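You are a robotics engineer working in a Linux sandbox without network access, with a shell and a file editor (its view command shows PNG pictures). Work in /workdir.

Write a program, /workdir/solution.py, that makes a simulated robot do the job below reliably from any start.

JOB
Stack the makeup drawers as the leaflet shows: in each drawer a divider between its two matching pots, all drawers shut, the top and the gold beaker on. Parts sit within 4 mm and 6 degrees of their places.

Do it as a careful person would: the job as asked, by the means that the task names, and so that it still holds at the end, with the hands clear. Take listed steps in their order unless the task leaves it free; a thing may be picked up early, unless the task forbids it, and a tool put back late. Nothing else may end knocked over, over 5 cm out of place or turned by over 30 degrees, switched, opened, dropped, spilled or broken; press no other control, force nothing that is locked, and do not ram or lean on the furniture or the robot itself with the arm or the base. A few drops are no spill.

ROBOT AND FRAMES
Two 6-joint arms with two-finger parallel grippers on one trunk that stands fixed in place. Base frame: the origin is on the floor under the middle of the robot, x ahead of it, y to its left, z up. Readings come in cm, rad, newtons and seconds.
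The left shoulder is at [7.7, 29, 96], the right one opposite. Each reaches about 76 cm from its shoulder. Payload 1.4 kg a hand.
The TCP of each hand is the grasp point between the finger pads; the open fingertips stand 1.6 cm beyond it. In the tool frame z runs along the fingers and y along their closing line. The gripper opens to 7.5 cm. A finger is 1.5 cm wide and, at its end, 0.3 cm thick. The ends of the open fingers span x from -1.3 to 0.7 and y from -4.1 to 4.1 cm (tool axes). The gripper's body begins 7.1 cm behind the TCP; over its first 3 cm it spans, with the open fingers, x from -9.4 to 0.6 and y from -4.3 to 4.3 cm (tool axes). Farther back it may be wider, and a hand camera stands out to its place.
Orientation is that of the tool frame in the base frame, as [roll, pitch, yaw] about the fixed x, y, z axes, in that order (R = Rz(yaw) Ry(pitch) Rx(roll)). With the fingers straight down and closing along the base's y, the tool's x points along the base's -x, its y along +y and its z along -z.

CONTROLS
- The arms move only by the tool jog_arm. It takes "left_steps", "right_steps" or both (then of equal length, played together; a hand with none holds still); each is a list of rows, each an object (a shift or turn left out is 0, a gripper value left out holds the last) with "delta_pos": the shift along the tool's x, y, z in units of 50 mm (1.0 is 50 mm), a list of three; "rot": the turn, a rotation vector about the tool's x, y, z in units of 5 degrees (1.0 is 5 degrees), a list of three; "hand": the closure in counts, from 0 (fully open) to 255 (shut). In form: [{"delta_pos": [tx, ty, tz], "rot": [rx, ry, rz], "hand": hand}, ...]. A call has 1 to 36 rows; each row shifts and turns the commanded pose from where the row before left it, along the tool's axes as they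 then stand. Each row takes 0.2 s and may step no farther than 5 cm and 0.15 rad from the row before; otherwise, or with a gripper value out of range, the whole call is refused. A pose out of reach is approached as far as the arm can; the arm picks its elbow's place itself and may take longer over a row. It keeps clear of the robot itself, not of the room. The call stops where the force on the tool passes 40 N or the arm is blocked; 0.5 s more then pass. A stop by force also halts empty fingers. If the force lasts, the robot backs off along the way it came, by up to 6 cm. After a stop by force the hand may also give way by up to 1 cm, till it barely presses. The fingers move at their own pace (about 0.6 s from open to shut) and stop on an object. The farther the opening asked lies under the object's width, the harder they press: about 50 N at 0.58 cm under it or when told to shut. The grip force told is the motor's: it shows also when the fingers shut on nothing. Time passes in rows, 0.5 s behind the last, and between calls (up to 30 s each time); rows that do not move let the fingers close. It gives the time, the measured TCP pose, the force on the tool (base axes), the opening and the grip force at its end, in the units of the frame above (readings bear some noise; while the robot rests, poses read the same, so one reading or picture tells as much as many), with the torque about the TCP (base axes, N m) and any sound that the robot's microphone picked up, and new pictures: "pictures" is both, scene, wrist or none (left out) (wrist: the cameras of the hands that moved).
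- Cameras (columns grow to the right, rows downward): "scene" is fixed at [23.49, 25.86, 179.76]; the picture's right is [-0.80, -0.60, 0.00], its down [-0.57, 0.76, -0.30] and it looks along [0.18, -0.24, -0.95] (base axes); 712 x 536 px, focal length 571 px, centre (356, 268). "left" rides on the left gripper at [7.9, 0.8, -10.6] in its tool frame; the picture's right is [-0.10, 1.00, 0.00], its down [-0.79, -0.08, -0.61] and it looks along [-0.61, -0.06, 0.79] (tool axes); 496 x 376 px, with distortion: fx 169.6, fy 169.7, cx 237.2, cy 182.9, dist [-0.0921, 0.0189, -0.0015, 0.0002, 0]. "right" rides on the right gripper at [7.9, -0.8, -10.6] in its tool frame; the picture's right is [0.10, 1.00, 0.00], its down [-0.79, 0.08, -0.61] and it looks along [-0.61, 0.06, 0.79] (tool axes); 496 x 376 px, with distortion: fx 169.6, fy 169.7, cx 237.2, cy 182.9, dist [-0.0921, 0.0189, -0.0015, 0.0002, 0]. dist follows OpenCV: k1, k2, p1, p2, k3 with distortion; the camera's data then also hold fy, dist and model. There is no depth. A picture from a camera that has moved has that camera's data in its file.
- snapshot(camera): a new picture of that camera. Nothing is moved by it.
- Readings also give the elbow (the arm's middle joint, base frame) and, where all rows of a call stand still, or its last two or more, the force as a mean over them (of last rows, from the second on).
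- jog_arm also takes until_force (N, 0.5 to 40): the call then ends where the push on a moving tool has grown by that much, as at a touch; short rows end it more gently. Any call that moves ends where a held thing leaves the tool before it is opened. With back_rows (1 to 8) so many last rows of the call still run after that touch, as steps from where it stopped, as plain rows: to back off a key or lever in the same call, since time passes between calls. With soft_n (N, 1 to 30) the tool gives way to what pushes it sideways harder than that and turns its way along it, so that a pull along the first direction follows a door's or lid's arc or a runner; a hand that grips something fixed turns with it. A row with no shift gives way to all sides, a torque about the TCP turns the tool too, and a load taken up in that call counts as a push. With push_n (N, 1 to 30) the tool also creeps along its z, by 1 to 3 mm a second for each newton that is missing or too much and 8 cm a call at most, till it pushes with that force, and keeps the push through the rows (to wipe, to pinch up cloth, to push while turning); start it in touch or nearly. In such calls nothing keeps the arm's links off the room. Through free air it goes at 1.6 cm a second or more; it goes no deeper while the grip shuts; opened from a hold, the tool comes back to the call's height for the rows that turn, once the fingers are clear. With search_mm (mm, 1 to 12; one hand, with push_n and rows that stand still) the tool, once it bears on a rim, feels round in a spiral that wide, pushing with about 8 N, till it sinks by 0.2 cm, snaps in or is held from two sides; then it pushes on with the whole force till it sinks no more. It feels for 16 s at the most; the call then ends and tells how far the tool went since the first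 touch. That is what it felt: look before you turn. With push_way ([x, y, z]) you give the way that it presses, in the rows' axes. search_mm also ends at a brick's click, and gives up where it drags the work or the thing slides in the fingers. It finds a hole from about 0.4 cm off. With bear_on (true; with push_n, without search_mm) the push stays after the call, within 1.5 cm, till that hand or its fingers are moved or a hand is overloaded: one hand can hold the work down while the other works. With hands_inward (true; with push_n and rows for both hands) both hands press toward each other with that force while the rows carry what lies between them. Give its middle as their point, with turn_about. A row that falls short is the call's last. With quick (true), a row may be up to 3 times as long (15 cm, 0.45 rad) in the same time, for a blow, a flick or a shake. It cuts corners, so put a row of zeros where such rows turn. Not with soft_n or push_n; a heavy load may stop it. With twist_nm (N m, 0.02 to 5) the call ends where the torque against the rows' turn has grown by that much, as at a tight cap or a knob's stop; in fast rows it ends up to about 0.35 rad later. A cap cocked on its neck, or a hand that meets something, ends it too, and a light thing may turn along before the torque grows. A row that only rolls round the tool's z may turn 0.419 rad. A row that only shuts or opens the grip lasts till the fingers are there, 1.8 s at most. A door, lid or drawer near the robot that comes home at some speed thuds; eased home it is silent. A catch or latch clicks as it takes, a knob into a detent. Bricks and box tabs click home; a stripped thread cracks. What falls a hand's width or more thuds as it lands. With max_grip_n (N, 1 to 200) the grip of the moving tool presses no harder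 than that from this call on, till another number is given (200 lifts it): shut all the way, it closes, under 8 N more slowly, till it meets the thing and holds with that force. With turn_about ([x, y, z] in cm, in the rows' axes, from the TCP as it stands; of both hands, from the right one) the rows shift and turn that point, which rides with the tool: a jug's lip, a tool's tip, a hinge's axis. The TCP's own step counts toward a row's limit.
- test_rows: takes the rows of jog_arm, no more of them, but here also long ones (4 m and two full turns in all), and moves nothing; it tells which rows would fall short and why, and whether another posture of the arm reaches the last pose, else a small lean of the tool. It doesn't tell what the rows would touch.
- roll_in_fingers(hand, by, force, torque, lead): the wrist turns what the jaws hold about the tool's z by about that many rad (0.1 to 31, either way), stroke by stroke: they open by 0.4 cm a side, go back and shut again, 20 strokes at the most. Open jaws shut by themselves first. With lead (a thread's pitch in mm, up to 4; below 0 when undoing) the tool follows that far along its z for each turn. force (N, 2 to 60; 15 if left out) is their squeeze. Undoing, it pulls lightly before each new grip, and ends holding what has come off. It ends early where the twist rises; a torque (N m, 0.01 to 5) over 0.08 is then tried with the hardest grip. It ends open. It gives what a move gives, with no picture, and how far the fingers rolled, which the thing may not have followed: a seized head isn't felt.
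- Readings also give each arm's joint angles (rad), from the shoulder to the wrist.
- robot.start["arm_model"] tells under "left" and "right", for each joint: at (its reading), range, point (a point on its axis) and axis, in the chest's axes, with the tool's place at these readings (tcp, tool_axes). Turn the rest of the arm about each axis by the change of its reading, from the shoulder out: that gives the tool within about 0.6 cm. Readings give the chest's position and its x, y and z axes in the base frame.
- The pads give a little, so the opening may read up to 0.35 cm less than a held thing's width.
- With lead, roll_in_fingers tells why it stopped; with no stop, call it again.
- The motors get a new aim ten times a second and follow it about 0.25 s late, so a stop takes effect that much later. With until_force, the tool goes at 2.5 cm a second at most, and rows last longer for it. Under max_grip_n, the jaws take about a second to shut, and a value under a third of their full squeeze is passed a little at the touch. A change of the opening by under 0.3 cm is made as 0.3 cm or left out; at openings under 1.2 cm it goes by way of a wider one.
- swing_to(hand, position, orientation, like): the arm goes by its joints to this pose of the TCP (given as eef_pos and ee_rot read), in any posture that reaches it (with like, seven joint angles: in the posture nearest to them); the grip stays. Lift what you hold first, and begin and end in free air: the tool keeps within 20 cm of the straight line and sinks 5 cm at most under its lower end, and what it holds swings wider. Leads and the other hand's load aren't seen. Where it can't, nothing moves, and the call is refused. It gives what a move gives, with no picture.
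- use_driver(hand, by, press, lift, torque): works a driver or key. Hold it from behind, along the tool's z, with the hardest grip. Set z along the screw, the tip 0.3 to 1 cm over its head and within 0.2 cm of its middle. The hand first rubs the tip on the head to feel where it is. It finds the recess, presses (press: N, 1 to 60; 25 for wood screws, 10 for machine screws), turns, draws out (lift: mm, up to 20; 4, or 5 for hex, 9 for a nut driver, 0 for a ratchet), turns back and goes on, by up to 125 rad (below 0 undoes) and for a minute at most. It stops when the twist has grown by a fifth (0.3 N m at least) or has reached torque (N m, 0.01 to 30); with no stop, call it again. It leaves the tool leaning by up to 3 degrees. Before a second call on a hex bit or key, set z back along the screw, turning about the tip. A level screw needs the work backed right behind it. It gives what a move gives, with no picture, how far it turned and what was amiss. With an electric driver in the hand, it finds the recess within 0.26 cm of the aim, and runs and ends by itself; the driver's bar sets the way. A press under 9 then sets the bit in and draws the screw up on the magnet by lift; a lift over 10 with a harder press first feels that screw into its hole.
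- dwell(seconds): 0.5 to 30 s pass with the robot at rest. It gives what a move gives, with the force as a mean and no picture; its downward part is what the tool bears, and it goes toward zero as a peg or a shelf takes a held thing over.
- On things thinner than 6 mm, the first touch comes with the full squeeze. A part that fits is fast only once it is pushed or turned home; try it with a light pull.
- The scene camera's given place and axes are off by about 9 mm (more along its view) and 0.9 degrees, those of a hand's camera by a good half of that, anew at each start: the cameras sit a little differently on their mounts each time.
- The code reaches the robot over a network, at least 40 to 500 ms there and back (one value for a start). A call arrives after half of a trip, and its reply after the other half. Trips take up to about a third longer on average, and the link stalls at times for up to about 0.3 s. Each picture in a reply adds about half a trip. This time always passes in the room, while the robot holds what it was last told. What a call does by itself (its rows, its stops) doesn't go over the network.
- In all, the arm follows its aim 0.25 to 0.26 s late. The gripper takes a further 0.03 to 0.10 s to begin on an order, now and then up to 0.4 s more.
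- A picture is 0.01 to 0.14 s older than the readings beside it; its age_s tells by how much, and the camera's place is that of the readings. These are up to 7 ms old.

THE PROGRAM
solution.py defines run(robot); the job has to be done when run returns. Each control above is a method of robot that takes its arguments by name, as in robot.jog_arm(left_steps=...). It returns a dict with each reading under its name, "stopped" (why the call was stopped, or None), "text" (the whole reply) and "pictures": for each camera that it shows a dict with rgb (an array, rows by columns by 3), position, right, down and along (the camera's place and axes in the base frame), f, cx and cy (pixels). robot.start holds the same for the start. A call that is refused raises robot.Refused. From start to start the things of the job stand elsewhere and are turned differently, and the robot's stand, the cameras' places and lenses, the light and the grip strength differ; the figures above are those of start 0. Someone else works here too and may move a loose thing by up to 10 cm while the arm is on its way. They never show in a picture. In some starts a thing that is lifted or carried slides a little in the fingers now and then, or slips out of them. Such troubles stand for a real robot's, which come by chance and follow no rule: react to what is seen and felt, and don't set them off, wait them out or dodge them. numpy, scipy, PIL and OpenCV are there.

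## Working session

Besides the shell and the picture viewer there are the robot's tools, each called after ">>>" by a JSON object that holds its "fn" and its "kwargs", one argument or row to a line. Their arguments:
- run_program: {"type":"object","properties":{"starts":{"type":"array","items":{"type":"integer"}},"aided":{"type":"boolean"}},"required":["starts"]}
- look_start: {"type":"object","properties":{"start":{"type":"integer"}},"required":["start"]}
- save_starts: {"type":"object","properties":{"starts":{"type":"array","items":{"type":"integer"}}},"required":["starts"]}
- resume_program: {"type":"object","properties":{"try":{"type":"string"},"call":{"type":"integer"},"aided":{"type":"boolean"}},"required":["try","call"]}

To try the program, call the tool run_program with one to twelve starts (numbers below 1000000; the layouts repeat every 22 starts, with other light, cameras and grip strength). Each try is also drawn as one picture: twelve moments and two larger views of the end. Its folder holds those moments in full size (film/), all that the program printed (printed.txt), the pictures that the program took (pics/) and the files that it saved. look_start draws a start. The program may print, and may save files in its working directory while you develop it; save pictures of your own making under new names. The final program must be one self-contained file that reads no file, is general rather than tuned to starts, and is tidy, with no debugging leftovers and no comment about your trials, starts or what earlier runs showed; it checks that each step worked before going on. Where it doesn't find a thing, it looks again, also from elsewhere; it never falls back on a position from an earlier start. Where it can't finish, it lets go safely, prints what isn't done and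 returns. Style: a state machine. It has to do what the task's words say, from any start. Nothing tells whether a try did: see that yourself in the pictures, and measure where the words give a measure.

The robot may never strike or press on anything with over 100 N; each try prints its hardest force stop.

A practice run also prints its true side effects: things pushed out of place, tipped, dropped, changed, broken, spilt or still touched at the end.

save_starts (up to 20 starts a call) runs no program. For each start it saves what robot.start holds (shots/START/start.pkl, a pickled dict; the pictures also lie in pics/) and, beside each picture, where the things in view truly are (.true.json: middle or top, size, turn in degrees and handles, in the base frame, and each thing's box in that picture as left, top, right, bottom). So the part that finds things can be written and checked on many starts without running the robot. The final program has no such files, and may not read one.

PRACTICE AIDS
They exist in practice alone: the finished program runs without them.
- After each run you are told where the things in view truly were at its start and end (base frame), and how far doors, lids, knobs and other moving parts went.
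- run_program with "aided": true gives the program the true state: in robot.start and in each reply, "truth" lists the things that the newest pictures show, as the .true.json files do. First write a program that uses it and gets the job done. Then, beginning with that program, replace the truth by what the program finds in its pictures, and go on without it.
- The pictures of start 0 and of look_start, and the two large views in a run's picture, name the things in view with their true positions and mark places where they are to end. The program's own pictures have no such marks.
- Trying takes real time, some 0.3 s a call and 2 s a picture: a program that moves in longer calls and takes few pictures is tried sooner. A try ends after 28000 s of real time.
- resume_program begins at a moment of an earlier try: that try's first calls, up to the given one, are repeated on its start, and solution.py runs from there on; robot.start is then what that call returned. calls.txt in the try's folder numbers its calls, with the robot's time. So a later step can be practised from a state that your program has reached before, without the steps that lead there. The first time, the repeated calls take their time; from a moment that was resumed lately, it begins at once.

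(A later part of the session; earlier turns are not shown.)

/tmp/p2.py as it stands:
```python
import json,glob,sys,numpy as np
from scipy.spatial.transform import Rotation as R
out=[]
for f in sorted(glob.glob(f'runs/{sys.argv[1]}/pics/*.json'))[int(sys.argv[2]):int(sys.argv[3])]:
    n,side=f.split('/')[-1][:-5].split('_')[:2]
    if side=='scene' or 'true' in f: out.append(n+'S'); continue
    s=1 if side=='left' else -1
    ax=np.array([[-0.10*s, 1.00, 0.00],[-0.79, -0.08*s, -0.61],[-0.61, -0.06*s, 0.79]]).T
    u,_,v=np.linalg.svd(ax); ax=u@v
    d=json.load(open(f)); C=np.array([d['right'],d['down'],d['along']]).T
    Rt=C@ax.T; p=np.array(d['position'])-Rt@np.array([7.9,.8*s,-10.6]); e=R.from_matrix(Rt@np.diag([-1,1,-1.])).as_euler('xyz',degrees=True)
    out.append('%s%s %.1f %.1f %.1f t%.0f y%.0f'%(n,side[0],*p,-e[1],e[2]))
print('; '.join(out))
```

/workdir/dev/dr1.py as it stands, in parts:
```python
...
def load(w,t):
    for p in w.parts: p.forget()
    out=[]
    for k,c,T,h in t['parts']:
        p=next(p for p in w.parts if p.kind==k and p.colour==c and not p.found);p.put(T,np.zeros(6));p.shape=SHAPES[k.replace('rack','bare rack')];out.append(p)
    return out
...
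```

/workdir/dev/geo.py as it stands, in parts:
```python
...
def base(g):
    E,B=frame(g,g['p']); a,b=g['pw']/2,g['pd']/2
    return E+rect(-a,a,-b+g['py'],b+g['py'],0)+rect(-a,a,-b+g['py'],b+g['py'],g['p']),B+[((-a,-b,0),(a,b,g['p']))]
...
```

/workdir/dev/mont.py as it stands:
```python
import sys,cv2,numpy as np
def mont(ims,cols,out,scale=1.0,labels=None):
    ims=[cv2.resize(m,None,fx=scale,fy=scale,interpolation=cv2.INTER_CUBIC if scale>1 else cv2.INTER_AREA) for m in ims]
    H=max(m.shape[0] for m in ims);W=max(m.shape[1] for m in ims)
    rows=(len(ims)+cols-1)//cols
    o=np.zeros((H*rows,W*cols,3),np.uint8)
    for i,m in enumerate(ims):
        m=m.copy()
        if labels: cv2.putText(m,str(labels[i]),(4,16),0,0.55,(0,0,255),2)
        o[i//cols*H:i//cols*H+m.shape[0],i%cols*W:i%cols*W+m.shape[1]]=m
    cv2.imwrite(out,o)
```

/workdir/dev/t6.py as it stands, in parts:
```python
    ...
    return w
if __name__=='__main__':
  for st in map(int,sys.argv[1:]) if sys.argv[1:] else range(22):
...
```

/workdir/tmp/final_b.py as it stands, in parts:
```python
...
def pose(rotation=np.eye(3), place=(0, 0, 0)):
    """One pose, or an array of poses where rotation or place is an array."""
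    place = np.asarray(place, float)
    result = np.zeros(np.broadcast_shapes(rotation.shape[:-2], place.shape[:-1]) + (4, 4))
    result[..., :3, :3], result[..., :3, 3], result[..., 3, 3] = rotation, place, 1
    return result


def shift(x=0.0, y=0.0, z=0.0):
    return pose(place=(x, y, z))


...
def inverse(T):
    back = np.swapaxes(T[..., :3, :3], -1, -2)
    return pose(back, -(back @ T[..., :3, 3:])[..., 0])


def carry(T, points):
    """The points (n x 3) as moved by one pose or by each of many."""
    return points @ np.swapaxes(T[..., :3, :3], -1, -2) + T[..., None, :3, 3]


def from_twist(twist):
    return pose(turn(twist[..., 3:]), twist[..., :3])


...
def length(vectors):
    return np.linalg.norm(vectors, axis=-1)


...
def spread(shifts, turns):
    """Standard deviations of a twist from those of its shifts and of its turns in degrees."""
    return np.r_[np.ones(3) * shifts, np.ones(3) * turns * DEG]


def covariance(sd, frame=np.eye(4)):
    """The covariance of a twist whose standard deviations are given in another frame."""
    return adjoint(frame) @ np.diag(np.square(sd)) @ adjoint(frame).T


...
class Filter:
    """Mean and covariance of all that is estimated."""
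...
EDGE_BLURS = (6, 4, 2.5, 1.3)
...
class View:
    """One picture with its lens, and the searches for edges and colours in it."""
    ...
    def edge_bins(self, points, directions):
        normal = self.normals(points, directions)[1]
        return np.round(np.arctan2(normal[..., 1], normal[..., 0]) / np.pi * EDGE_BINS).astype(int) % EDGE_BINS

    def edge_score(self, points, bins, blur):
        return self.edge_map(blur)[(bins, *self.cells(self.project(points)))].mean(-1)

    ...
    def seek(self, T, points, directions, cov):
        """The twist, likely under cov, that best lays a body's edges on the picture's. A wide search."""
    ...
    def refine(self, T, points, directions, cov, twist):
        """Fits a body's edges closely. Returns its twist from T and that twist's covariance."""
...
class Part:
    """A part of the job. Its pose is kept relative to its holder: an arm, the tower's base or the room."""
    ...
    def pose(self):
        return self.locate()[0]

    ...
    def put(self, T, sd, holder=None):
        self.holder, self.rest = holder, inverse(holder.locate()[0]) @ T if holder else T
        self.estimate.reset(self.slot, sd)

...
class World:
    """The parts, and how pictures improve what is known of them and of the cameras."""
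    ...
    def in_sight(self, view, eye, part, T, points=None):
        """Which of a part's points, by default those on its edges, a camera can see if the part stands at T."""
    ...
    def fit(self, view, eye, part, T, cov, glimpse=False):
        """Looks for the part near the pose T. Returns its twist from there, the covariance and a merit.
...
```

```bash
cd /workdir; cut -c1-170 tmp/rp/log.txt | sed -n '18,62p'; python /tmp/p2.py 039_start4412 30 76
```

```text
038 #24 release r w2.29 Fz0 off0.0 P@g 1.8 13.3 0.4/-0.0 -0.2 0.3 | ba*55
APPROACH yellow drawer at 2 cm left at [53.55 28.5  74.79] lean 0 yaw -88 grip [ 2.01 -3.75  2.7 ] tilt 28 cost 0.8 spot None
041 #26 approac l w1.85 Fz0 off-0.1 T@g -6.0 -0.2 53.0/-0.5 1.1 -0.0 | dr*59 fr13
042 #27 approac l w1.85 Fz0 off0.4 T@g -0.1 -1.2 34.1/0.0 0.1 -0.0 | dr*56
044 #28 grasp l w1.85 Fz0 off0.4 T@g -0.0 -0.4 0.3/0.1 0.0 0.2 | dr*50 dr33
046 #30 lift l w0.23 Fz0 off-0.9 P@g -366.3 85.9 12.5/-0.8 -0.1 1.8 hand -0.2 -0.1 -0.0/-0.2 -0.0 -0.3 | dr*50
048 #31 bring l w0.23 Fz0 off-0.8 P@g -13.0 4.9 88.4/-0.2 0.1 1.0 hand -0.1 -0.2 -0.2/-0.3 -0.1 -0.4 | dr*48 ba56
050 #32 line_up l w0.23 Fz0 off-0.8 P@g -10.6 -0.8 53.2/0.0 -4.7 0.9 | dr*47 ba63 di20
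051 #33 line_up l w0.23 Fz0 off-0.2 P@g -10.3 -1.2 53.7/0.3 -5.0 0.8 | dr*47 ba62
052 #34 line_up l w0.23 Fz0 off-0.0 P@g -9.8 -3.1 53.1/0.3 -4.6 0.3 | dr*46 ba62 di11
053 #35 line_up l w0.23 Fz0 off-0.9 P@g -10.0 -2.3 45.2/1.2 3.9 0.2 | dr*33 ba59 di32
055 #36 line_up l w0.23 Fz0 off-1.3 P@g -11.7 -4.4 52.9/0.6 4.5 0.1 | dr*44 ba61 di27
056 #37 enter l w0.23 Fz0 off2.6 P@g -9.6 -4.0 54.1/-0.4 -5.3 -0.0 | dr*48 ba63
057 #38 back_ou l w0.23 Fz0 off-3.6 P@g -9.9 -1.5 46.0/0.3 3.2 -0.3 hand -0.6 0.2 -2.6/-0.1 9.0 -0.3 | dr*29 ba61
059 #39 line_up l w0.23 Fz0 off-2.5 P@g -12.2 -5.2 47.3/-0.5 4.0 -0.1 | dr*49 ba62
060 #40 line_up l w0.23 Fz0 off-2.0 P@g -6.6 -4.4 54.7/-0.7 -5.2 -0.4 | dr*53 ba59
061 #41 line_up l w0.23 Fz0 off-0.8 P@g -6.5 -4.3 54.8/-0.7 -5.6 -0.5 | dr*53 ba58
062 #42 line_up l w0.23 Fz0 off-0.6 P@g -6.9 -4.3 54.9/-0.6 -5.7 -0.6 | dr*52 ba59
063 #43 line_up l w0.23 Fz0 off-0.5 P@g -9.5 -1.6 54.2/-0.7 -5.5 -0.4 | dr*51 ba61
066 #45 enter l w0.23 Fz0 off0.9 P@g -8.7 0.2 43.6/0.9 5.2 -0.6 | dr*13 ba58
067 #46 back_ou l w0.23 Fz0 off-2.6 P@g -11.2 -2.5 51.0/0.2 6.0 -1.1 hand -3.0 -0.7 -1.6/-0.4 15.9 0.3 | dr*57 ba58
068 #47 line_up l w0.23 Fz0 off-1.9 P@g -8.9 -2.2 54.2/0.7 -5.3 -0.3 | dr*58 ba56
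069 #48 line_up l w0.23 Fz0 off-0.6 P@g -8.8 -2.2 54.4/1.1 -5.5 -0.4 | dr*58 ba55
070 #49 line_up l w0.23 Fz0 off-0.2 P@g -8.6 -2.7 54.5/1.2 -5.5 -0.8 | dr*57 ba55
071 #50 line_up l w0.23 Fz0 off0.0 P@g -7.3 -3.0 54.6/1.4 -5.4 -1.0 | dr*55 ba54
073 #51 line_up l w0.23 Fz0 off0.4 P@g -7.1 -3.2 54.8/1.3 -5.5 -1.2 | dr*56 ba52
075 #53 enter l w0.23 Fz0 off2.6 P@g -5.0 -0.8 49.2/2.0 -0.3 -0.8 | dr*60 ba55
077 #54 back_ou l w0.23 Fz0 off-1.4 P@g -5.6 -2.1 49.4/1.4 0.2 -0.8 hand -2.7 -1.8 -3.2/0.1 18.6 1.0 | dr*61 ba52
078 #55 line_up l w0.23 Fz0 off-1.4 P@g -2.8 -10.7 48.4/-0.3 -6.1 -2.7 | dr*63 ba60
079 #56 line_up l w0.23 Fz0 off-0.0 P@g -2.8 -10.7 49.0/-0.1 -6.2 -2.8 | dr*63 ba58
080 #57 line_up l w0.23 Fz0 off0.1 P@g -2.9 -10.3 50.1/-0.2 -6.2 -2.9 | dr*63 ba53
081 #58 line_up l w0.23 Fz0 off0.2 P@g -3.6 -9.9 52.3/-0.1 -6.0 -2.9 | dr*62 ba55
082 #59 line_up l w0.23 Fz0 off0.3 P@g -3.7 -8.1 53.9/0.1 -6.2 -2.5 | dr*62 ba55
083 #60 enter l w0.23 Fz0 off2.3 P@g -2.8 -3.9 44.3/0.8 -2.1 -2.2 | dr*64 ba56
085 #61 back_ou l w0.23 Fz0 off-1.6 P@g -3.7 -5.3 50.3/0.2 -1.8 -2.3 hand -2.4 -2.2 -3.5/1.1 18.8 1.1 | dr*61 ba56
086 #62 line_up l w0.23 Fz0 off-7.0 P@g -21.0 130.3 -6.3/-0.8 1.8 13.7 | dr*56 ba40 po25 po27
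   RAISED too far for a straight move
RECOVER 
087 #63 recover l w0.23 Fz0 off-6.2 P@g -8.3 128.9 -11.3/-0.4 0.1 12.5 hand -2.6 -2.2 -3.6/1.3 18.7 1.3 | ba36 dr*60
088 #64 bring l w0.23 Fz0 off-10.9 P@g -10.5 131.8 -15.4/0.1 0.2 12.9 hand -2.7 -2.2 -3.7/1.4 18.6 1.3 | ba36 dr*62 po32
   RAISED too far for a straight move
RECOVER 
091 #65 recover l w0.23 Fz0 off-2.8 P@g -1.3 133.6 10.4/-0.2 7.4 13.1 hand -1.1 -2.1 17.6/0.7 25.9 1.6 | dr*13 ba52
OUT OF STEP left /workdir/runs/039_start4412/pics/095_right.json
end cpu 29 site (array([43.5, -8. ]), -90)
052l 41.6 -8.3 84.4 t32 y-92; 053l 41.8 -8.5 83.1 t28 y-92; 055l 41.6 -8.4 84.0 t28 y-92; 056l 41.8 -8.2 84.5 t38 y-91; 057l 41.7 -8.6 83.2 t33 y-92; 059l 41.4 -8.5 83.4 t33 y-92; 060l 41.7 -8.4 84.4 t42 y-91; 061l 41.8 -8.4 84.5 t43 y-92; 062l 41.7 -8.3 84.5 t43 y-92; 063l 42.0 -8.1 84.4 t42 y-92; 066l 42.0 -8.6 82.8 t38 y-93; 067l 41.8 -8.3 83.6 t38 y-92; 068l 42.0 -8.1 84.2 t49 y-91; 069l 41.8 -8.3 84.2 t49 y-92; 070l 41.7 -8.3 84.1 t49 y-92; 071l 41.7 -8.5 84.1 t50 y-93; 073l 41.7 -8.4 84.1 t50 y-92; 075l 41.9 -9.0 83.3 t46 y-93; 077l 41.9 -8.9 83.4 t46 y-92; 078l 41.2 -8.7 83.6 t52 y-92; 079l 41.3 -8.6 83.6 t53 y-93; 080l 41.4 -8.6 83.8 t53 y-93; 081l 41.4 -8.6 84.0 t52 y-93; 082l 41.6 -8.6 84.1 t52 y-93; 083l 41.9 -8.9 82.9 t48 y-93; 085l 41.8 -8.8 83.6 t48 y-92; 086l 56.0 -8.1 77.9 t44 y-76; 087l 55.8 -9.3 77.4 t46 y-78; 088l 56.2 -9.0 76.9 t46 y-78; 091l 56.0 -9.0 80.9 t46 y-78; 095r 56.2 -0.7 83.5 t29 y12; 096r 56.3 -0.3 81.3 t29 y13; 097r 56.4 -0.3 77.8 t29 y13; 100r 56.0 -0.6 80.7 t28 y13; 101r 57.9 -5.5 79.8 t29 y-3; 102r 58.0 -6.0 78.4 t29 y-3; 103r 57.8 -6.1 77.6 t30 y-3; 105r 58.0 -6.0 81.0 t30 y-3; 107r 54.9 -9.6 83.7 t32 y89; 108r 54.2 -9.3 81.2 t32 y89; 109r 54.4 -9.5 78.0 t32 y88; 111r 53.9 -9.7 80.8 t31 y88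; 113r 40.5 -4.8 88.1 t31 y89; 114r 40.7 -4.9 84.5 t36 y89; 115r 40.6 -4.8 84.6 t36 y89; 116r 40.5 -4.7 82.1 t32 y89
```

```bash
cd /workdir; head -18 tmp/rp/log.txt | cut -c1-170; python /tmp/p2.py 039_start4412 3 30; for c in left right scene; do cmp shots/4412/pics/000_$c.json runs/039_start4412/pics/000_$c.json; done; ln -sfn /workdir/tmp/rp runs/rp; python dev/show.py rp 31 34 130,40,400,250 z3
```

```text
001003004005 #4 survey r w7.50 Fz0 off0.1 | po60 ra58 po64 po60 di52 di52 ba47 be37 di45
007 #5 survey r w7.50 Fz0 off-0.0 | po65 be47 po62 po61 po51 po57 po53 di36
011 #7 survey l w7.50 Fz0 off-0.1 | fr58 dr52 dr54 dr54
013 #8 survey l w7.50 Fz0 off-0.3 | dr55 dr51 to51 fr50
017 #10 survey r w7.50 Fz0 off-0.1 | ra56 di47 di46 di54
019 #11 survey r w7.50 Fz0 off-0.3 | ba40 fr47 dr50
021 #12 survey r w7.50 Fz0 off-0.2 | fr46 po58 po53 po51
023 #13 survey r w7.50 Fz0 off-0.2 | po60 po59 po52 po44 po46
APPROACH wood base at 0 cm right at [65.2  -8.59 74.81] lean 0 yaw -96 grip [ 6.5  -0.99  4.31] tilt 37 cost 2.7 spot None
024 #14 approac r w2.79 Fz0 off0.1 T@g -2.5 -0.1 53.5/0.5 0.5 0.1 | ba*54
026 #15 approac r w2.79 Fz0 off0.5 T@g 0.4 0.1 36.4/0.1 -0.1 0.0 | ba*54
027 #16 grasp r w2.79 Fz0 off0.7 T@g -0.3 0.7 -0.2/-0.1 -0.1 0.1 | ba*54
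030 #18 lift r w1.17 Fz0 off-3.2 P@g 9.8 202.3 5.6/-3.7 -1.5 -6.5 hand 0.0 -0.3 -0.6/-0.1 -0.0 -0.1 | ba*55
031 #19 lift r w1.17 Fz0 off-4.8 P@g 17.9 182.6 12.8/-7.5 -3.6 -6.0 hand 0.1 -0.3 -0.5/-0.1 -0.0 -0.1 | ba*52
032 #20 bring r w1.17 Fz0 off-2.9 P@g 9.4 6.4 14.5/-1.7 -2.2 0.3 hand 0.1 -0.3 -0.6/-0.1 -0.1 -0.2 | ba*55 di34 di33
034 #21 stand_o r w1.17 Fz0 off-3.9 P@g 2.1 13.9 8.6/-0.3 -0.5 0.2 | ba*58 ra33 di32
035 #22 stand_o r w1.17 Fz0 off-2.7 P@g 1.7 13.4 0.2/-0.1 -0.0 0.2 | ba*53 ra32
038 #24 release r w2.29 Fz0 off0.0 P@g 1.8 13.3 0.4/-0.0 -0.2 0.3 | ba*55
001l 20.0 37.1 96.1 t13 y25; 003r 20.1 -36.9 96.1 t12 y-25; 004S; 005r 49.9 -31.7 90.8 t30 y-50; 007r 44.6 -39.4 91.0 t31 y-2; 011l 49.8 23.9 90.9 t12 y50; 013l 56.2 33.6 90.5 t28 y47; 017r 56.0 -23.2 91.1 t31 y23; 019r 50.4 1.0 91.2 t32 y48; 021r 38.2 -6.9 91.1 t30 y-2; 023r 38.6 -23.0 91.0 t30 y-27; 024r 64.3 -13.6 84.9 t38 y-9; 026r 64.3 -14.2 83.0 t38 y-8; 027r 64.3 -14.0 79.5 t38 y-8; 030r 63.2 -14.4 80.3 t34 y-8; 031r 61.6 -15.0 81.3 t31 y-6; 032r 44.0 -13.9 81.1 t36 y-1; 034r 44.6 -13.4 80.4 t37 y-2; 035r 44.6 -13.4 79.4 t38 y-3; 038r 45.7 -13.1 84.2 t41 y-4; 041l 50.4 27.3 82.8 t28 y-90; 042l 50.3 26.9 80.8 t29 y-90; 044l 50.4 26.9 77.5 t29 y-90; 046l 49.9 26.8 80.3 t29 y-89; 048l 42.7 -8.0 87.9 t27 y-90; 050l 42.1 -8.1 84.5 t32 y-91; 051l 41.8 -8.3 84.5 t32 y-91
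```

View /workdir/tmp/s.png

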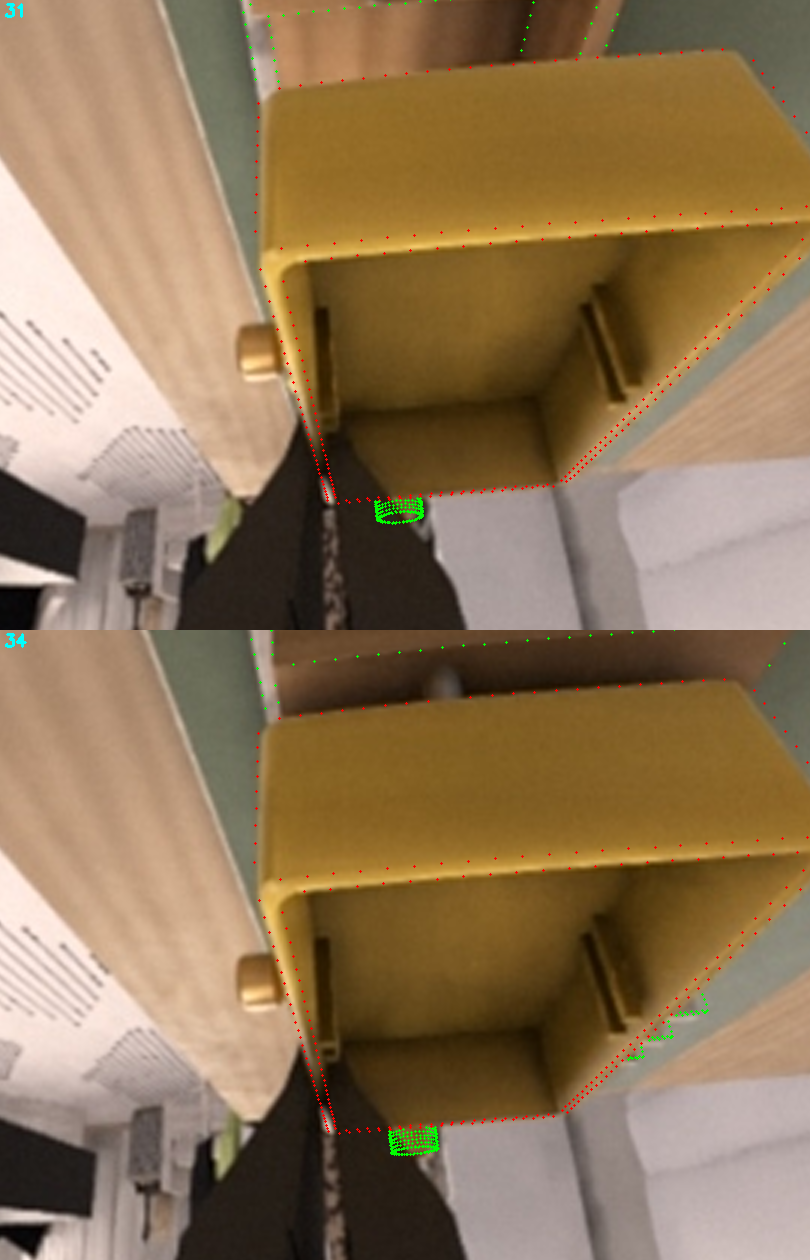

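```bash
cd /workdir; python - <<'E'
exec(open('/workdir/dev/lib.py').read())
tr,calls=pickle.load(open('/workdir/tmp/rp/trace.pkl','rb'))
E
python dev/show.py rp 31 32 34 37 150,0,400,130 z3
```

```text
(no output)
```

View /workdir/tmp/s.png

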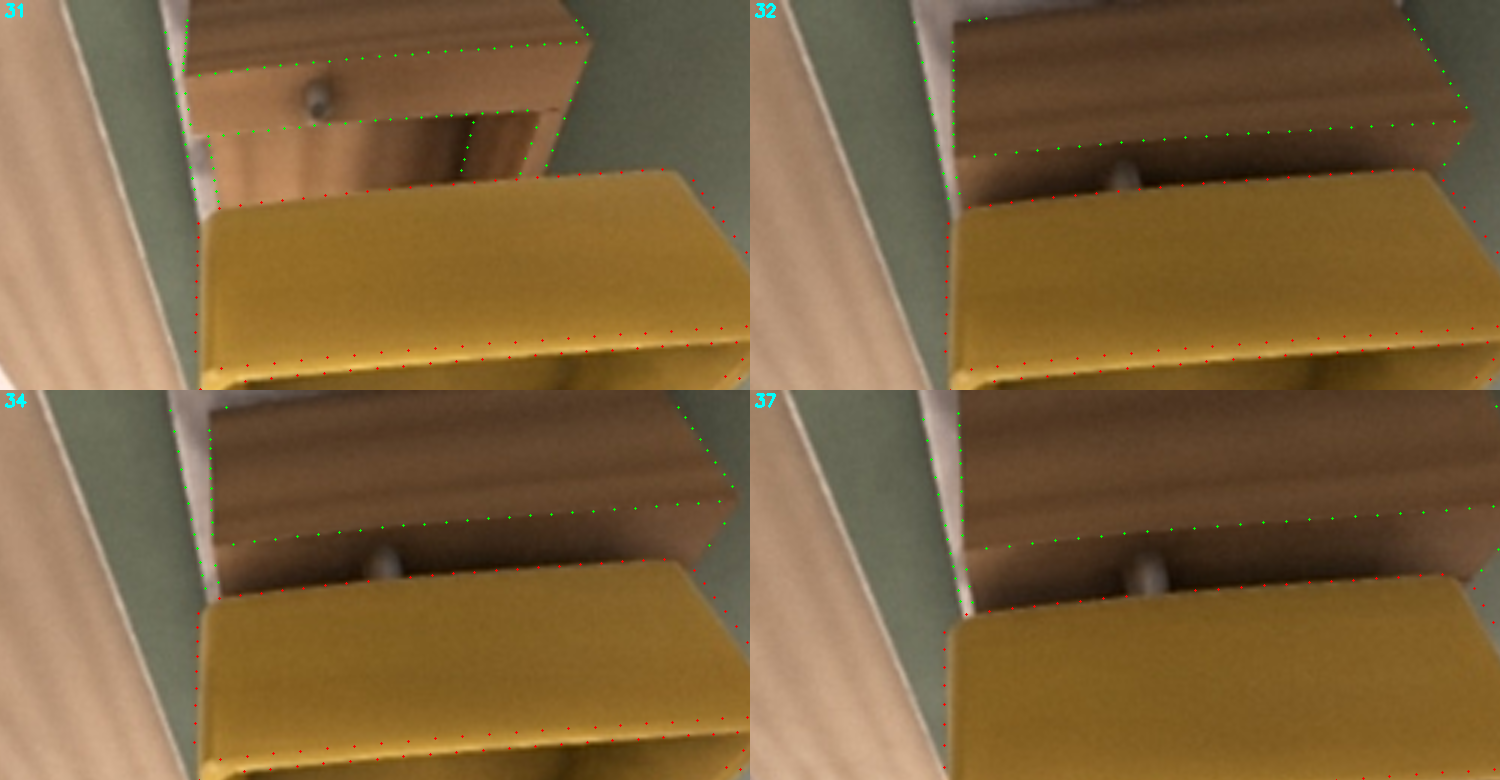

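```bash
cd /workdir; sed -n '/^class View/,$p' src/b_view.py; sed -n '/^class Filter/,$p' src/a_basics.py; grep -n LEEWAYS src/e_plan.py | head -2; grep -n 'LANDINGS =' src/e_plan.py
```

```text
class View:
    """One picture with its lens, and the searches for edges and colours in it."""

    def __init__(self, picture, casts=None):
        self.image = self.balanced(picture['rgb'].astype(np.float32), [] if casts is None else casts)
        self.size = np.array(self.image.shape[1::-1])
        self.focal = np.array([picture['f'], picture.get('fy', picture['f'])])
        self.middle = np.array([picture['cx'], picture['cy']])
        self.distortion = list(picture.get('dist', (0, 0, 0, 0)))[:4]
        axes = np.array([picture['right'], picture['down'], picture['along']]).T
        self.told = pose(nearest_rotation(axes), picture['position'])
        self.covered = np.zeros(self.image.shape[:2], np.uint8)
        self.hsv = cv2.cvtColor(cv2.GaussianBlur(self.image, (0, 0), 0.7) / 255, cv2.COLOR_RGB2HSV)
        self.ridges, self.maps, self.masks = None, {}, {}
        self.random = np.random.default_rng(0)

    @staticmethod
    def balanced(image, casts):
        """The picture with its brightness set by the green mat, and its colours by all the camera's sights of it."""
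        small = cv2.resize(image, None, fx=0.25, fy=0.25, interpolation=cv2.INTER_AREA)
        mat = cv2.inRange(cv2.cvtColor(small / 255, cv2.COLOR_RGB2HSV), (55, 0.07, 0.25), (185, 0.35, 0.95)) > 0
        gains = np.ones(3, np.float32)
        if mat.mean() > 0.008:
            gains = MAT_COLOUR / np.median(small[mat], axis=0)
            casts.append(gains / gains[1])
        return image * (np.median(casts, axis=0) * gains[1] if casts else gains)

    def project(self, points):
        """Pixels of points that are given in the camera's frame."""
        depth = np.maximum(points[..., 2], 0.5)
        x, y = points[..., 0] / depth, points[..., 1] / depth
        k1, k2, p1, p2 = self.distortion
        r2 = x * x + y * y
        scale = 1 + r2 * (k1 + k2 * r2) + 2 * (p1 * y + p2 * x)
        return np.stack([x * scale + p2 * r2, y * scale + p1 * r2], -1) * self.focal + self.middle

    def rays(self, pixels):
        lens = np.array([[self.focal[0], 0, self.middle[0]], [0, self.focal[1], self.middle[1]], [0, 0, 1]])
        flat = cv2.undistortPoints(np.float64(pixels).reshape(-1, 1, 2), lens, np.float64(self.distortion))
        return np.c_[flat[:, 0], np.ones(len(flat))]

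    def cells(self, pixels):
        cell = np.clip(pixels + 0.5, 0, self.size - 1).astype(int)
        return cell[..., 1], cell[..., 0]

    def shows(self, points):
        pixels = self.project(points)
        inside = (pixels > 5).all(-1) & (pixels < self.size - 6).all(-1) & (points[..., 2] > 2.5)
        return inside & (self.covered[self.cells(pixels)] == 0)

    def cover(self, points):
        """Leaves the outline of these points out of all searches."""
        hull = cv2.convexHull(np.clip(self.project(points), -2000, 2000).round().astype(np.int32))
        cv2.fillConvexPoly(self.covered, hull, 1)
        cv2.polylines(self.covered, [hull], True, 1, 5)

    def colour_mask(self, colour):
        if colour.startswith('not '):
            return ~self.colour_mask(colour[4:])
        if colour not in self.masks:
            self.masks[colour] = cv2.inRange(self.hsv, *np.float64(COLOURS[colour]))
        return self.masks[colour]

    def has_colour(self, colour, points):
        return self.colour_mask(colour)[self.cells(self.project(points))] > 0

    def tints(self, points):
        """The colours at these points, on a scale on which brightness counts little."""
        pixels = self.project(points).astype(np.float32)
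        light = np.log(cv2.remap(self.image, pixels[None], None, cv2.INTER_LINEAR)[0] + 12)
        return light - 0.7 * light.mean(1, keepdims=True)

    def normals(self, points, directions):
        pixels = self.project(points)
        along = self.project(points + 0.05 * directions) - pixels
        along /= length(along)[..., None] + 1e-9
        return pixels, along[..., ::-1] * (1, -1)

    def edge_map(self, blur):
        """For each direction, how near each pixel is to an edge that runs that way."""
        if self.ridges is None:
            light = np.log(cv2.GaussianBlur(self.image, (0, 0), 0.8) + 12)
            light = 1.5 * light - 0.92 * light.mean(2, keepdims=True)
            dx, dy = (cv2.Sobel(light, cv2.CV_32F, i, 1 - i) / 8 for i in (1, 0))
            even, odd = (dx * dx - dy * dy).sum(2), 2 * (dx * dy).sum(2)
            power, angle = np.hypot(even, odd), np.arctan2(odd, even) / 2
            row, column = np.indices(power.shape, dtype=np.float32)
            strength = power / (power + 0.04 ** 2) * (self.covered == 0)
            for way in (-1, 1):
                strength *= power >= cv2.remap(power, column + way * np.cos(angle), row + way * np.sin(angle),
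                                               cv2.INTER_LINEAR)
            self.ridges = [strength * np.cos(angle - k * np.pi / EDGE_BINS) ** 16 for k in range(EDGE_BINS)]
        if blur not in self.maps:
            disc = cv2.getStructuringElement(cv2.MORPH_ELLIPSE, (2 * int(blur) + 1,) * 2)
            maps = np.array([cv2.GaussianBlur(cv2.dilate(ridge, disc), (0, 0), 0.6 * blur) for ridge in self.ridges])
            self.maps[blur] = maps - 0.6 * maps.mean(0)
        return self.maps[blur]

    def edge_bins(self, points, directions):
        normal = self.normals(points, directions)[1]
        return np.round(np.arctan2(normal[..., 1], normal[..., 0]) / np.pi * EDGE_BINS).astype(int) % EDGE_BINS

    def edge_score(self, points, bins, blur):
        return self.edge_map(blur)[(bins, *self.cells(self.project(points)))].mean(-1)

    def pixel_jacobian(self, T, points):
        """How the pixels of a body at T move with a twist in its own frame (n x 2 x 6)."""
        pixels = self.project(carry(T @ from_twist(np.eye(7, 6) * 1e-4), points))
        return np.moveaxis(pixels[:6] - pixels[6], 0, -1) / 1e-4

    def seek(self, T, points, directions, cov):
        """The twist, likely under cov, that best lays a body's edges on the picture's. A wide search."""
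        chosen = self.random.permutation(len(points))[:140]
        points, directions, root = points[chosen], directions[chosen], np.linalg.cholesky(cov)
        moves = (self.pixel_jacobian(T, points) @ root).reshape(-1, 6)
        stiffness = moves.T @ moves / len(points)
        doubt = np.sqrt(np.trace(stiffness))
        if doubt < 1.2:
            return np.zeros(6)
        bins = self.edge_bins(carry(T, points), directions @ T[:3, :3].T)
        samples = self.random.normal(size=(int(np.clip(250 * doubt, 500, 5000)), 6)) * 1.2
        samples[0] = 0
        for blur in np.repeat([blur for blur in EDGE_BLURS if blur < max(doubt, 2.6)], 2):
            score = self.edge_score(carry(T @ from_twist(samples @ root.T), points), bins, blur)
            best = samples[np.argsort(0.004 * (samples ** 2).sum(1) - score)[:30]]
            scatter = np.linalg.cholesky(np.linalg.inv(stiffness / (0.35 * blur) ** 2 + 4 * np.eye(6)))
            samples = np.repeat(best, int(np.clip(3 * doubt, 15, 50)), 0)
            samples = np.vstack([best, samples + self.random.normal(size=samples.shape) @ scatter.T])
        return root @ best[0]

    def nearest_edges(self, pixels, normals, reach):
        """How far along each normal the next edge lies, and its contrast."""
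        offsets = np.arange(-reach - 1, reach + 1.01, 0.5)
        profile = 0
        for aside in (-1.5, 0, 1.5):
            where = (pixels + aside * normals[:, ::-1] * (1, -1))[:, None] + normals[:, None] * offsets[:, None]
            profile = profile + cv2.remap(self.image, where.astype(np.float32), None, cv2.INTER_CUBIC) / 3
        slope, offsets = length(profile[:, 2:] - profile[:, :-2]), offsets[2:-2]
        before, here, after = slope[:, :-2], slope[:, 1:-1], slope[:, 2:]
        merit = ((here > before) & (here >= after)) * np.sqrt(here) * np.exp(-0.5 * (offsets / (0.6 * reach)) ** 2)
        pick = np.arange(len(pixels)), merit.argmax(1)
        between = (before - after)[pick] / np.minimum((before - 2 * here + after)[pick], -1e-6) / 4
        return offsets[pick[1]] + np.clip(between, -0.25, 0.25), here[pick] * (merit[pick] > 0)

    def refine(self, T, points, directions, cov, twist):
        """Fits a body's edges closely. Returns its twist from T and that twist's covariance."""
        prior = np.linalg.inv(cov)
        for reach in (3, 3, 2, 2, 2):
            now = T @ from_twist(twist)
            pixels, normals = self.normals(carry(now, points), directions @ now[:3, :3].T)
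            miss, contrast = self.nearest_edges(pixels, normals, reach)
            slopes = np.einsum('ni,nij->nj', normals, self.pixel_jacobian(now, points))
            trust = np.clip((contrast - 4) / 20, 0, 1) ** 2 / EDGE_NOISE ** 2
            step = np.zeros(6)
            for _ in range(4):
                weights = trust / (1 + ((miss - slopes @ step) / (0.25 * reach)) ** 2)
                after = np.linalg.inv(prior + slopes.T @ (slopes * weights[:, None]))
                step = after @ (slopes.T @ (weights * miss) - prior @ twist)
            twist = twist + step
        return twist, after


class Filter:
    """Mean and covariance of all that is estimated."""

    def __init__(self, size=320):
        self.mean = np.zeros(size)
        self.cov = np.zeros((size, size))
        self.used = 0

    def add(self, sd):
        slot = slice(self.used, self.used + len(sd))
        self.used = slot.stop
        self.reset(slot, sd)
        return slot

    def reset(self, slot, sd):
        self.fade(slot, 0, np.diag(np.square(sd)))

    def fade(self, slot, keep, fresh):
        """Keeps a share of the values in the slot and adds a fresh covariance."""
        self.mean[slot] *= keep
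        self.cov[slot] *= keep
        self.cov[:, slot] *= keep
        self.cov[slot, slot] += fresh

    def remap(self, slot, matrix):
        self.mean[slot] = matrix @ self.mean[slot]
        self.cov[slot] = matrix @ self.cov[slot]
        self.cov[:, slot] = self.cov[:, slot] @ matrix.T

    def jacobian(self, slot, block):
        result = np.zeros((len(block), len(self.mean)))
        result[:, slot] = block
        return result

    def spread_of(self, jacobian):
        return jacobian @ self.cov @ jacobian.T

    def absorb(self, jacobian, before, change, after):
        """A quantity with the covariance `before` was found to differ by `change`, now with `after`."""
        gain = np.linalg.solve(before, jacobian @ self.cov).T
        self.mean += gain @ change
        self.cov -= gain @ (before - after) @ gain.T
        self.cov = (self.cov + self.cov.T) / 2

68:LEEWAYS = {'drawer': (0.3, 0.7), 'divider': (0.55, 0.8), 'pot': (0.25, 0.8), 'beaker': (0.3, 0.3)}
80:        self.hover = mouth + (2.8 if kind in LEEWAYS else 2)
70:LANDINGS = {'drawer': -0.4, 'divider': 0.18}
```

```bash
cd /workdir; rm runs/rp; cat > dev/t_second.py <<'E'
exec(open('/workdir/dev/lib.py').read())
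def load(d,t):
    pic=dict(t['pic'],rgb=cv2.imread(f"{d}/v{t['n']:04d}.jpg")[...,::-1]); v=View(pic)
    v.covered=np.unpackbits(t['covered'])[:v.covered.size].reshape(v.covered.shape)
    w=World.__new__(World); w.estimate=Filter(); w.parts=[]; tower=[]
    B=[T for k,c,T,h in t['parts'] if k=='base' and not h]
    if not B: return None
    for k,c,T,h in t['parts']:
        p=Part(k,c,w.estimate); w.parts.append(p)
        if k=='base': p.put(T,np.zeros(6)); w.base=p; tower.append(p)
        elif not h and length((T-B[0])[:2,3])<5 and T[2,3]>75.6: p.put(T,np.zeros(6),w.base); tower.append(p)
        else: p.put(T,np.zeros(6))
    return w,v,t['eye'],tower
TIGHT=covariance(spread(.08,.3)); WIDE=covariance(spread((.8,.8,.25),np.array([.5,.5,2.])))
def edges(w,v,eye,tower):
    mv=[(inverse(w.base.pose)@p.pose,p.shape,w.in_sight(v,eye,p,p.pose)) for p in tower]
    return np.vstack([carry(T,s.points[m]) for T,s,m in mv]),np.vstack([s.directions[m]@T[:3,:3].T for T,s,m in mv])
def joint(w,v,eye,tower,cov,seek):
    rest=w.base.rest; rel=inverse(eye)@w.base.pose; P,D=edges(w,v,eye,tower)
    if len(P)<30: return None
    tw=v.seek(rel,P,D,cov) if seek else np.zeros(6)
    w.base.rest=rest@from_twist(tw); P,D=edges(w,v,eye,tower); w.base.rest=rest
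    if len(P)<30: return None
    tw,after=v.refine(rel,P,D,cov,tw); R=rel@from_twist(tw); Q=carry(R,P)
    return tw,v.edge_score(Q,v.edge_bins(Q,D@R[:3,:3].T),EDGE_BLURS[-1]),len(P)
def single(w,v,eye,tower,cov,p):
    r=w.fit(v,eye,p,p.pose,cov,glimpse=True); return r and (r[0],r[2])
if __name__=='__main__':
    rng=np.random.default_rng(0); out=[]
    for d in sorted(glob.glob(sys.argv[1])):
        tr,calls=pickle.load(open(d+'/trace.pkl','rb'))
        for t in tr:
            if t['tag'] not in sys.argv[3].split(','): continue
            L=load(d,t)
            if not L: continue
            w,v,eye,tower=L
            held=[(k,T) for k,c,T,h in t['parts'] if h]
            if not held or length((held[0][1]-w.base.pose)[:2,3])>5: continue
            rest=w.base.rest; row=dict(d=d[-3:],n=t['n'],kind=held[0][0])
            for name in ('true','off'):
                if name=='off':
                    a=rng.choice([0,np.pi,rng.uniform(0,6.28)]); w.base.rest=rest@shift(*rng.uniform(.7,1.4)*np.r_[np.cos(a),np.sin(a)])
                    for _ in range(2):
                        r=joint(w,v,eye,tower,TIGHT*2,0)
                        if r: w.base.rest=w.base.rest@from_twist(r[0])
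                err=lambda tw,p=w.base: length((p.pose@from_twist(tw))[:2,3]-(rest@inverse(w.base.pose)@p.pose)[:2,3])
                a,b=joint(w,v,eye,tower,TIGHT,0),joint(w,v,eye,tower,WIDE,1)
                row['J'+name]=a and b and (a[1],b[1],err(a[0]),err(b[0]),a[2])
                p=max(tower,key=lambda p:w.in_sight(v,eye,p,p.pose).sum())
                a,b=single(w,v,eye,tower,TIGHT,p),single(w,v,eye,tower,WIDE,p)
                row['S'+name]=a and b and (a[1],b[1],err(a[0],p),err(b[0],p),0)
            out.append(row)
    pickle.dump(out,open(sys.argv[2],'wb'))
E
(OMP_NUM_THREADS=1 python dev/t_second.py 'runs/030_*' tmp/sec1.pkl bring &  OMP_NUM_THREADS=1 python dev/t_second.py 'runs/032_*' tmp/sec2.pkl bring; wait); OMP_NUM_THREADS=1 python dev/t_second.py 'tmp/rp' tmp/sec3.pkl bring,line_up
cat > dev/t_second2.py <<'E'
import pickle,sys,numpy as np
np.set_printoptions(precision=2,suppress=True,linewidth=200)
out=[r for f in sys.argv[1:] for r in pickle.load(open(f,'rb'))]
print(len(out))
for m in 'JS':
    T=np.array([r[m+'true'] for r in out if r[m+'true']]); O=np.array([r[m+'off'] for r in out if r[m+'off']]); O=O[O[:,2]>.3]
    print(m,len(T),len(O),'true merit',np.percentile(T[:,0],[1,10,50]),'alias merit',np.percentile(O[:,0],[10,50,90,99,100]),'wide wrong at true',(T[:,3]>.3).sum(),'gain',np.sort((T[:,1]-T[:,0])[T[:,3]>.3])[-5:])
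    for g in (.04,.07,.1): print('  g',g,'false',((T[:,1]>T[:,0]+g)&(T[:,3]>.3)).sum(),'recovered',((O[:,1]>O[:,0]+g)&(O[:,3]<.3)).mean().round(3),'wrong jump',((O[:,1]>O[:,0]+g)&(O[:,3]>.3)).mean().round(3))
E
python dev/t_second2.py tmp/sec1.pkl tmp/sec2.pkl; python dev/t_second2.py tmp/sec3.pkl
```

```text
388
J 377 363 true merit [0.42 0.47 0.53] alias merit [0.18 0.3  0.39 0.53 0.64] wide wrong at true 4 gain [0.   0.03 0.03 0.4 ]
  g 0.04 false 1 recovered 0.898 wrong jump 0.039
  g 0.07 false 1 recovered 0.895 wrong jump 0.033
  g 0.1 false 1 recovered 0.884 wrong jump 0.033
S 377 353 true merit [0.34 0.46 0.53] alias merit [0.07 0.2  0.43 0.54 0.63] wide wrong at true 23 gain [0.03 0.04 0.05 0.05 0.09]
  g 0.04 false 3 recovered 0.827 wrong jump 0.065
  g 0.07 false 1 recovered 0.799 wrong jump 0.054
  g 0.1 false 0 recovered 0.779 wrong jump 0.045
21
J 21 21 true merit [0.51 0.52 0.56] alias merit [0.06 0.3  0.44 0.46 0.46] wide wrong at true 0 gain []
  g 0.04 false 0 recovered 0.952 wrong jump 0.048
  g 0.07 false 0 recovered 0.952 wrong jump 0.048
  g 0.1 false 0 recovered 0.81 wrong jump 0.0
S 21 20 true merit [0.51 0.52 0.56] alias merit [0.16 0.3  0.45 0.46 0.46] wide wrong at true 0 gain []
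  g 0.04 false 0 recovered 0.9 wrong jump 0.05
  g 0.07 false 0 recovered 0.85 wrong jump 0.0
  g 0.1 false 0 recovered 0.75 wrong jump 0.0
```

```bash
cd /workdir && md5sum solution.py tmp/final_b.py && wc -l src/*.py solution.py && diff -rq src tmp/src_b; ls dev
```

```text
2308f384178a681ff4bcca462999c8e5  solution.py
2308f384178a681ff4bcca462999c8e5  tmp/final_b.py
   145 src/a_basics.py
   174 src/b_shapes.py
   177 src/b_view.py
   250 src/c_arm.py
   492 src/d_world.py
   376 src/e_plan.py
   482 src/f_job.py
  2096 solution.py
  4192 total
bf.py
build.sh
cal1.py
cal2.py
cal3.py
cal4.py
cal5.py
calls.py
d1.py
dg.sh
digest.py
dm.py
do.py
dr1.py
drops.py
dt.py
dv.py
e1.py
e2.py
e3.py
e4.py
e5.py
ed.py
exlib.py
fin1.py
fin2.py
geo.py
harness.py
hull.py
hull2.py
hy2.py
hy3.py
hy4.py
hyst.py
k1.py
k2.py
k3.py
kin.py
l.sh
leaf.py
lib.py
m1.py
m2.py
mat.py
mat2.py
miss.py
mk.sh
mont.py
moved.py
p1.py
pl.py
plot.py
pots.py
q1.py
replay.py
sc.py
show.py
slides.py
stat.py
t1.py
t2.py
t3.py
t4.py
t5.py
t6.py
t7.py
t8.py
t9.py
t_second.py
t_second2.py
tip.py
v.py
w1.py
w2.py
w3.py
wh.py
x_pins.py
```

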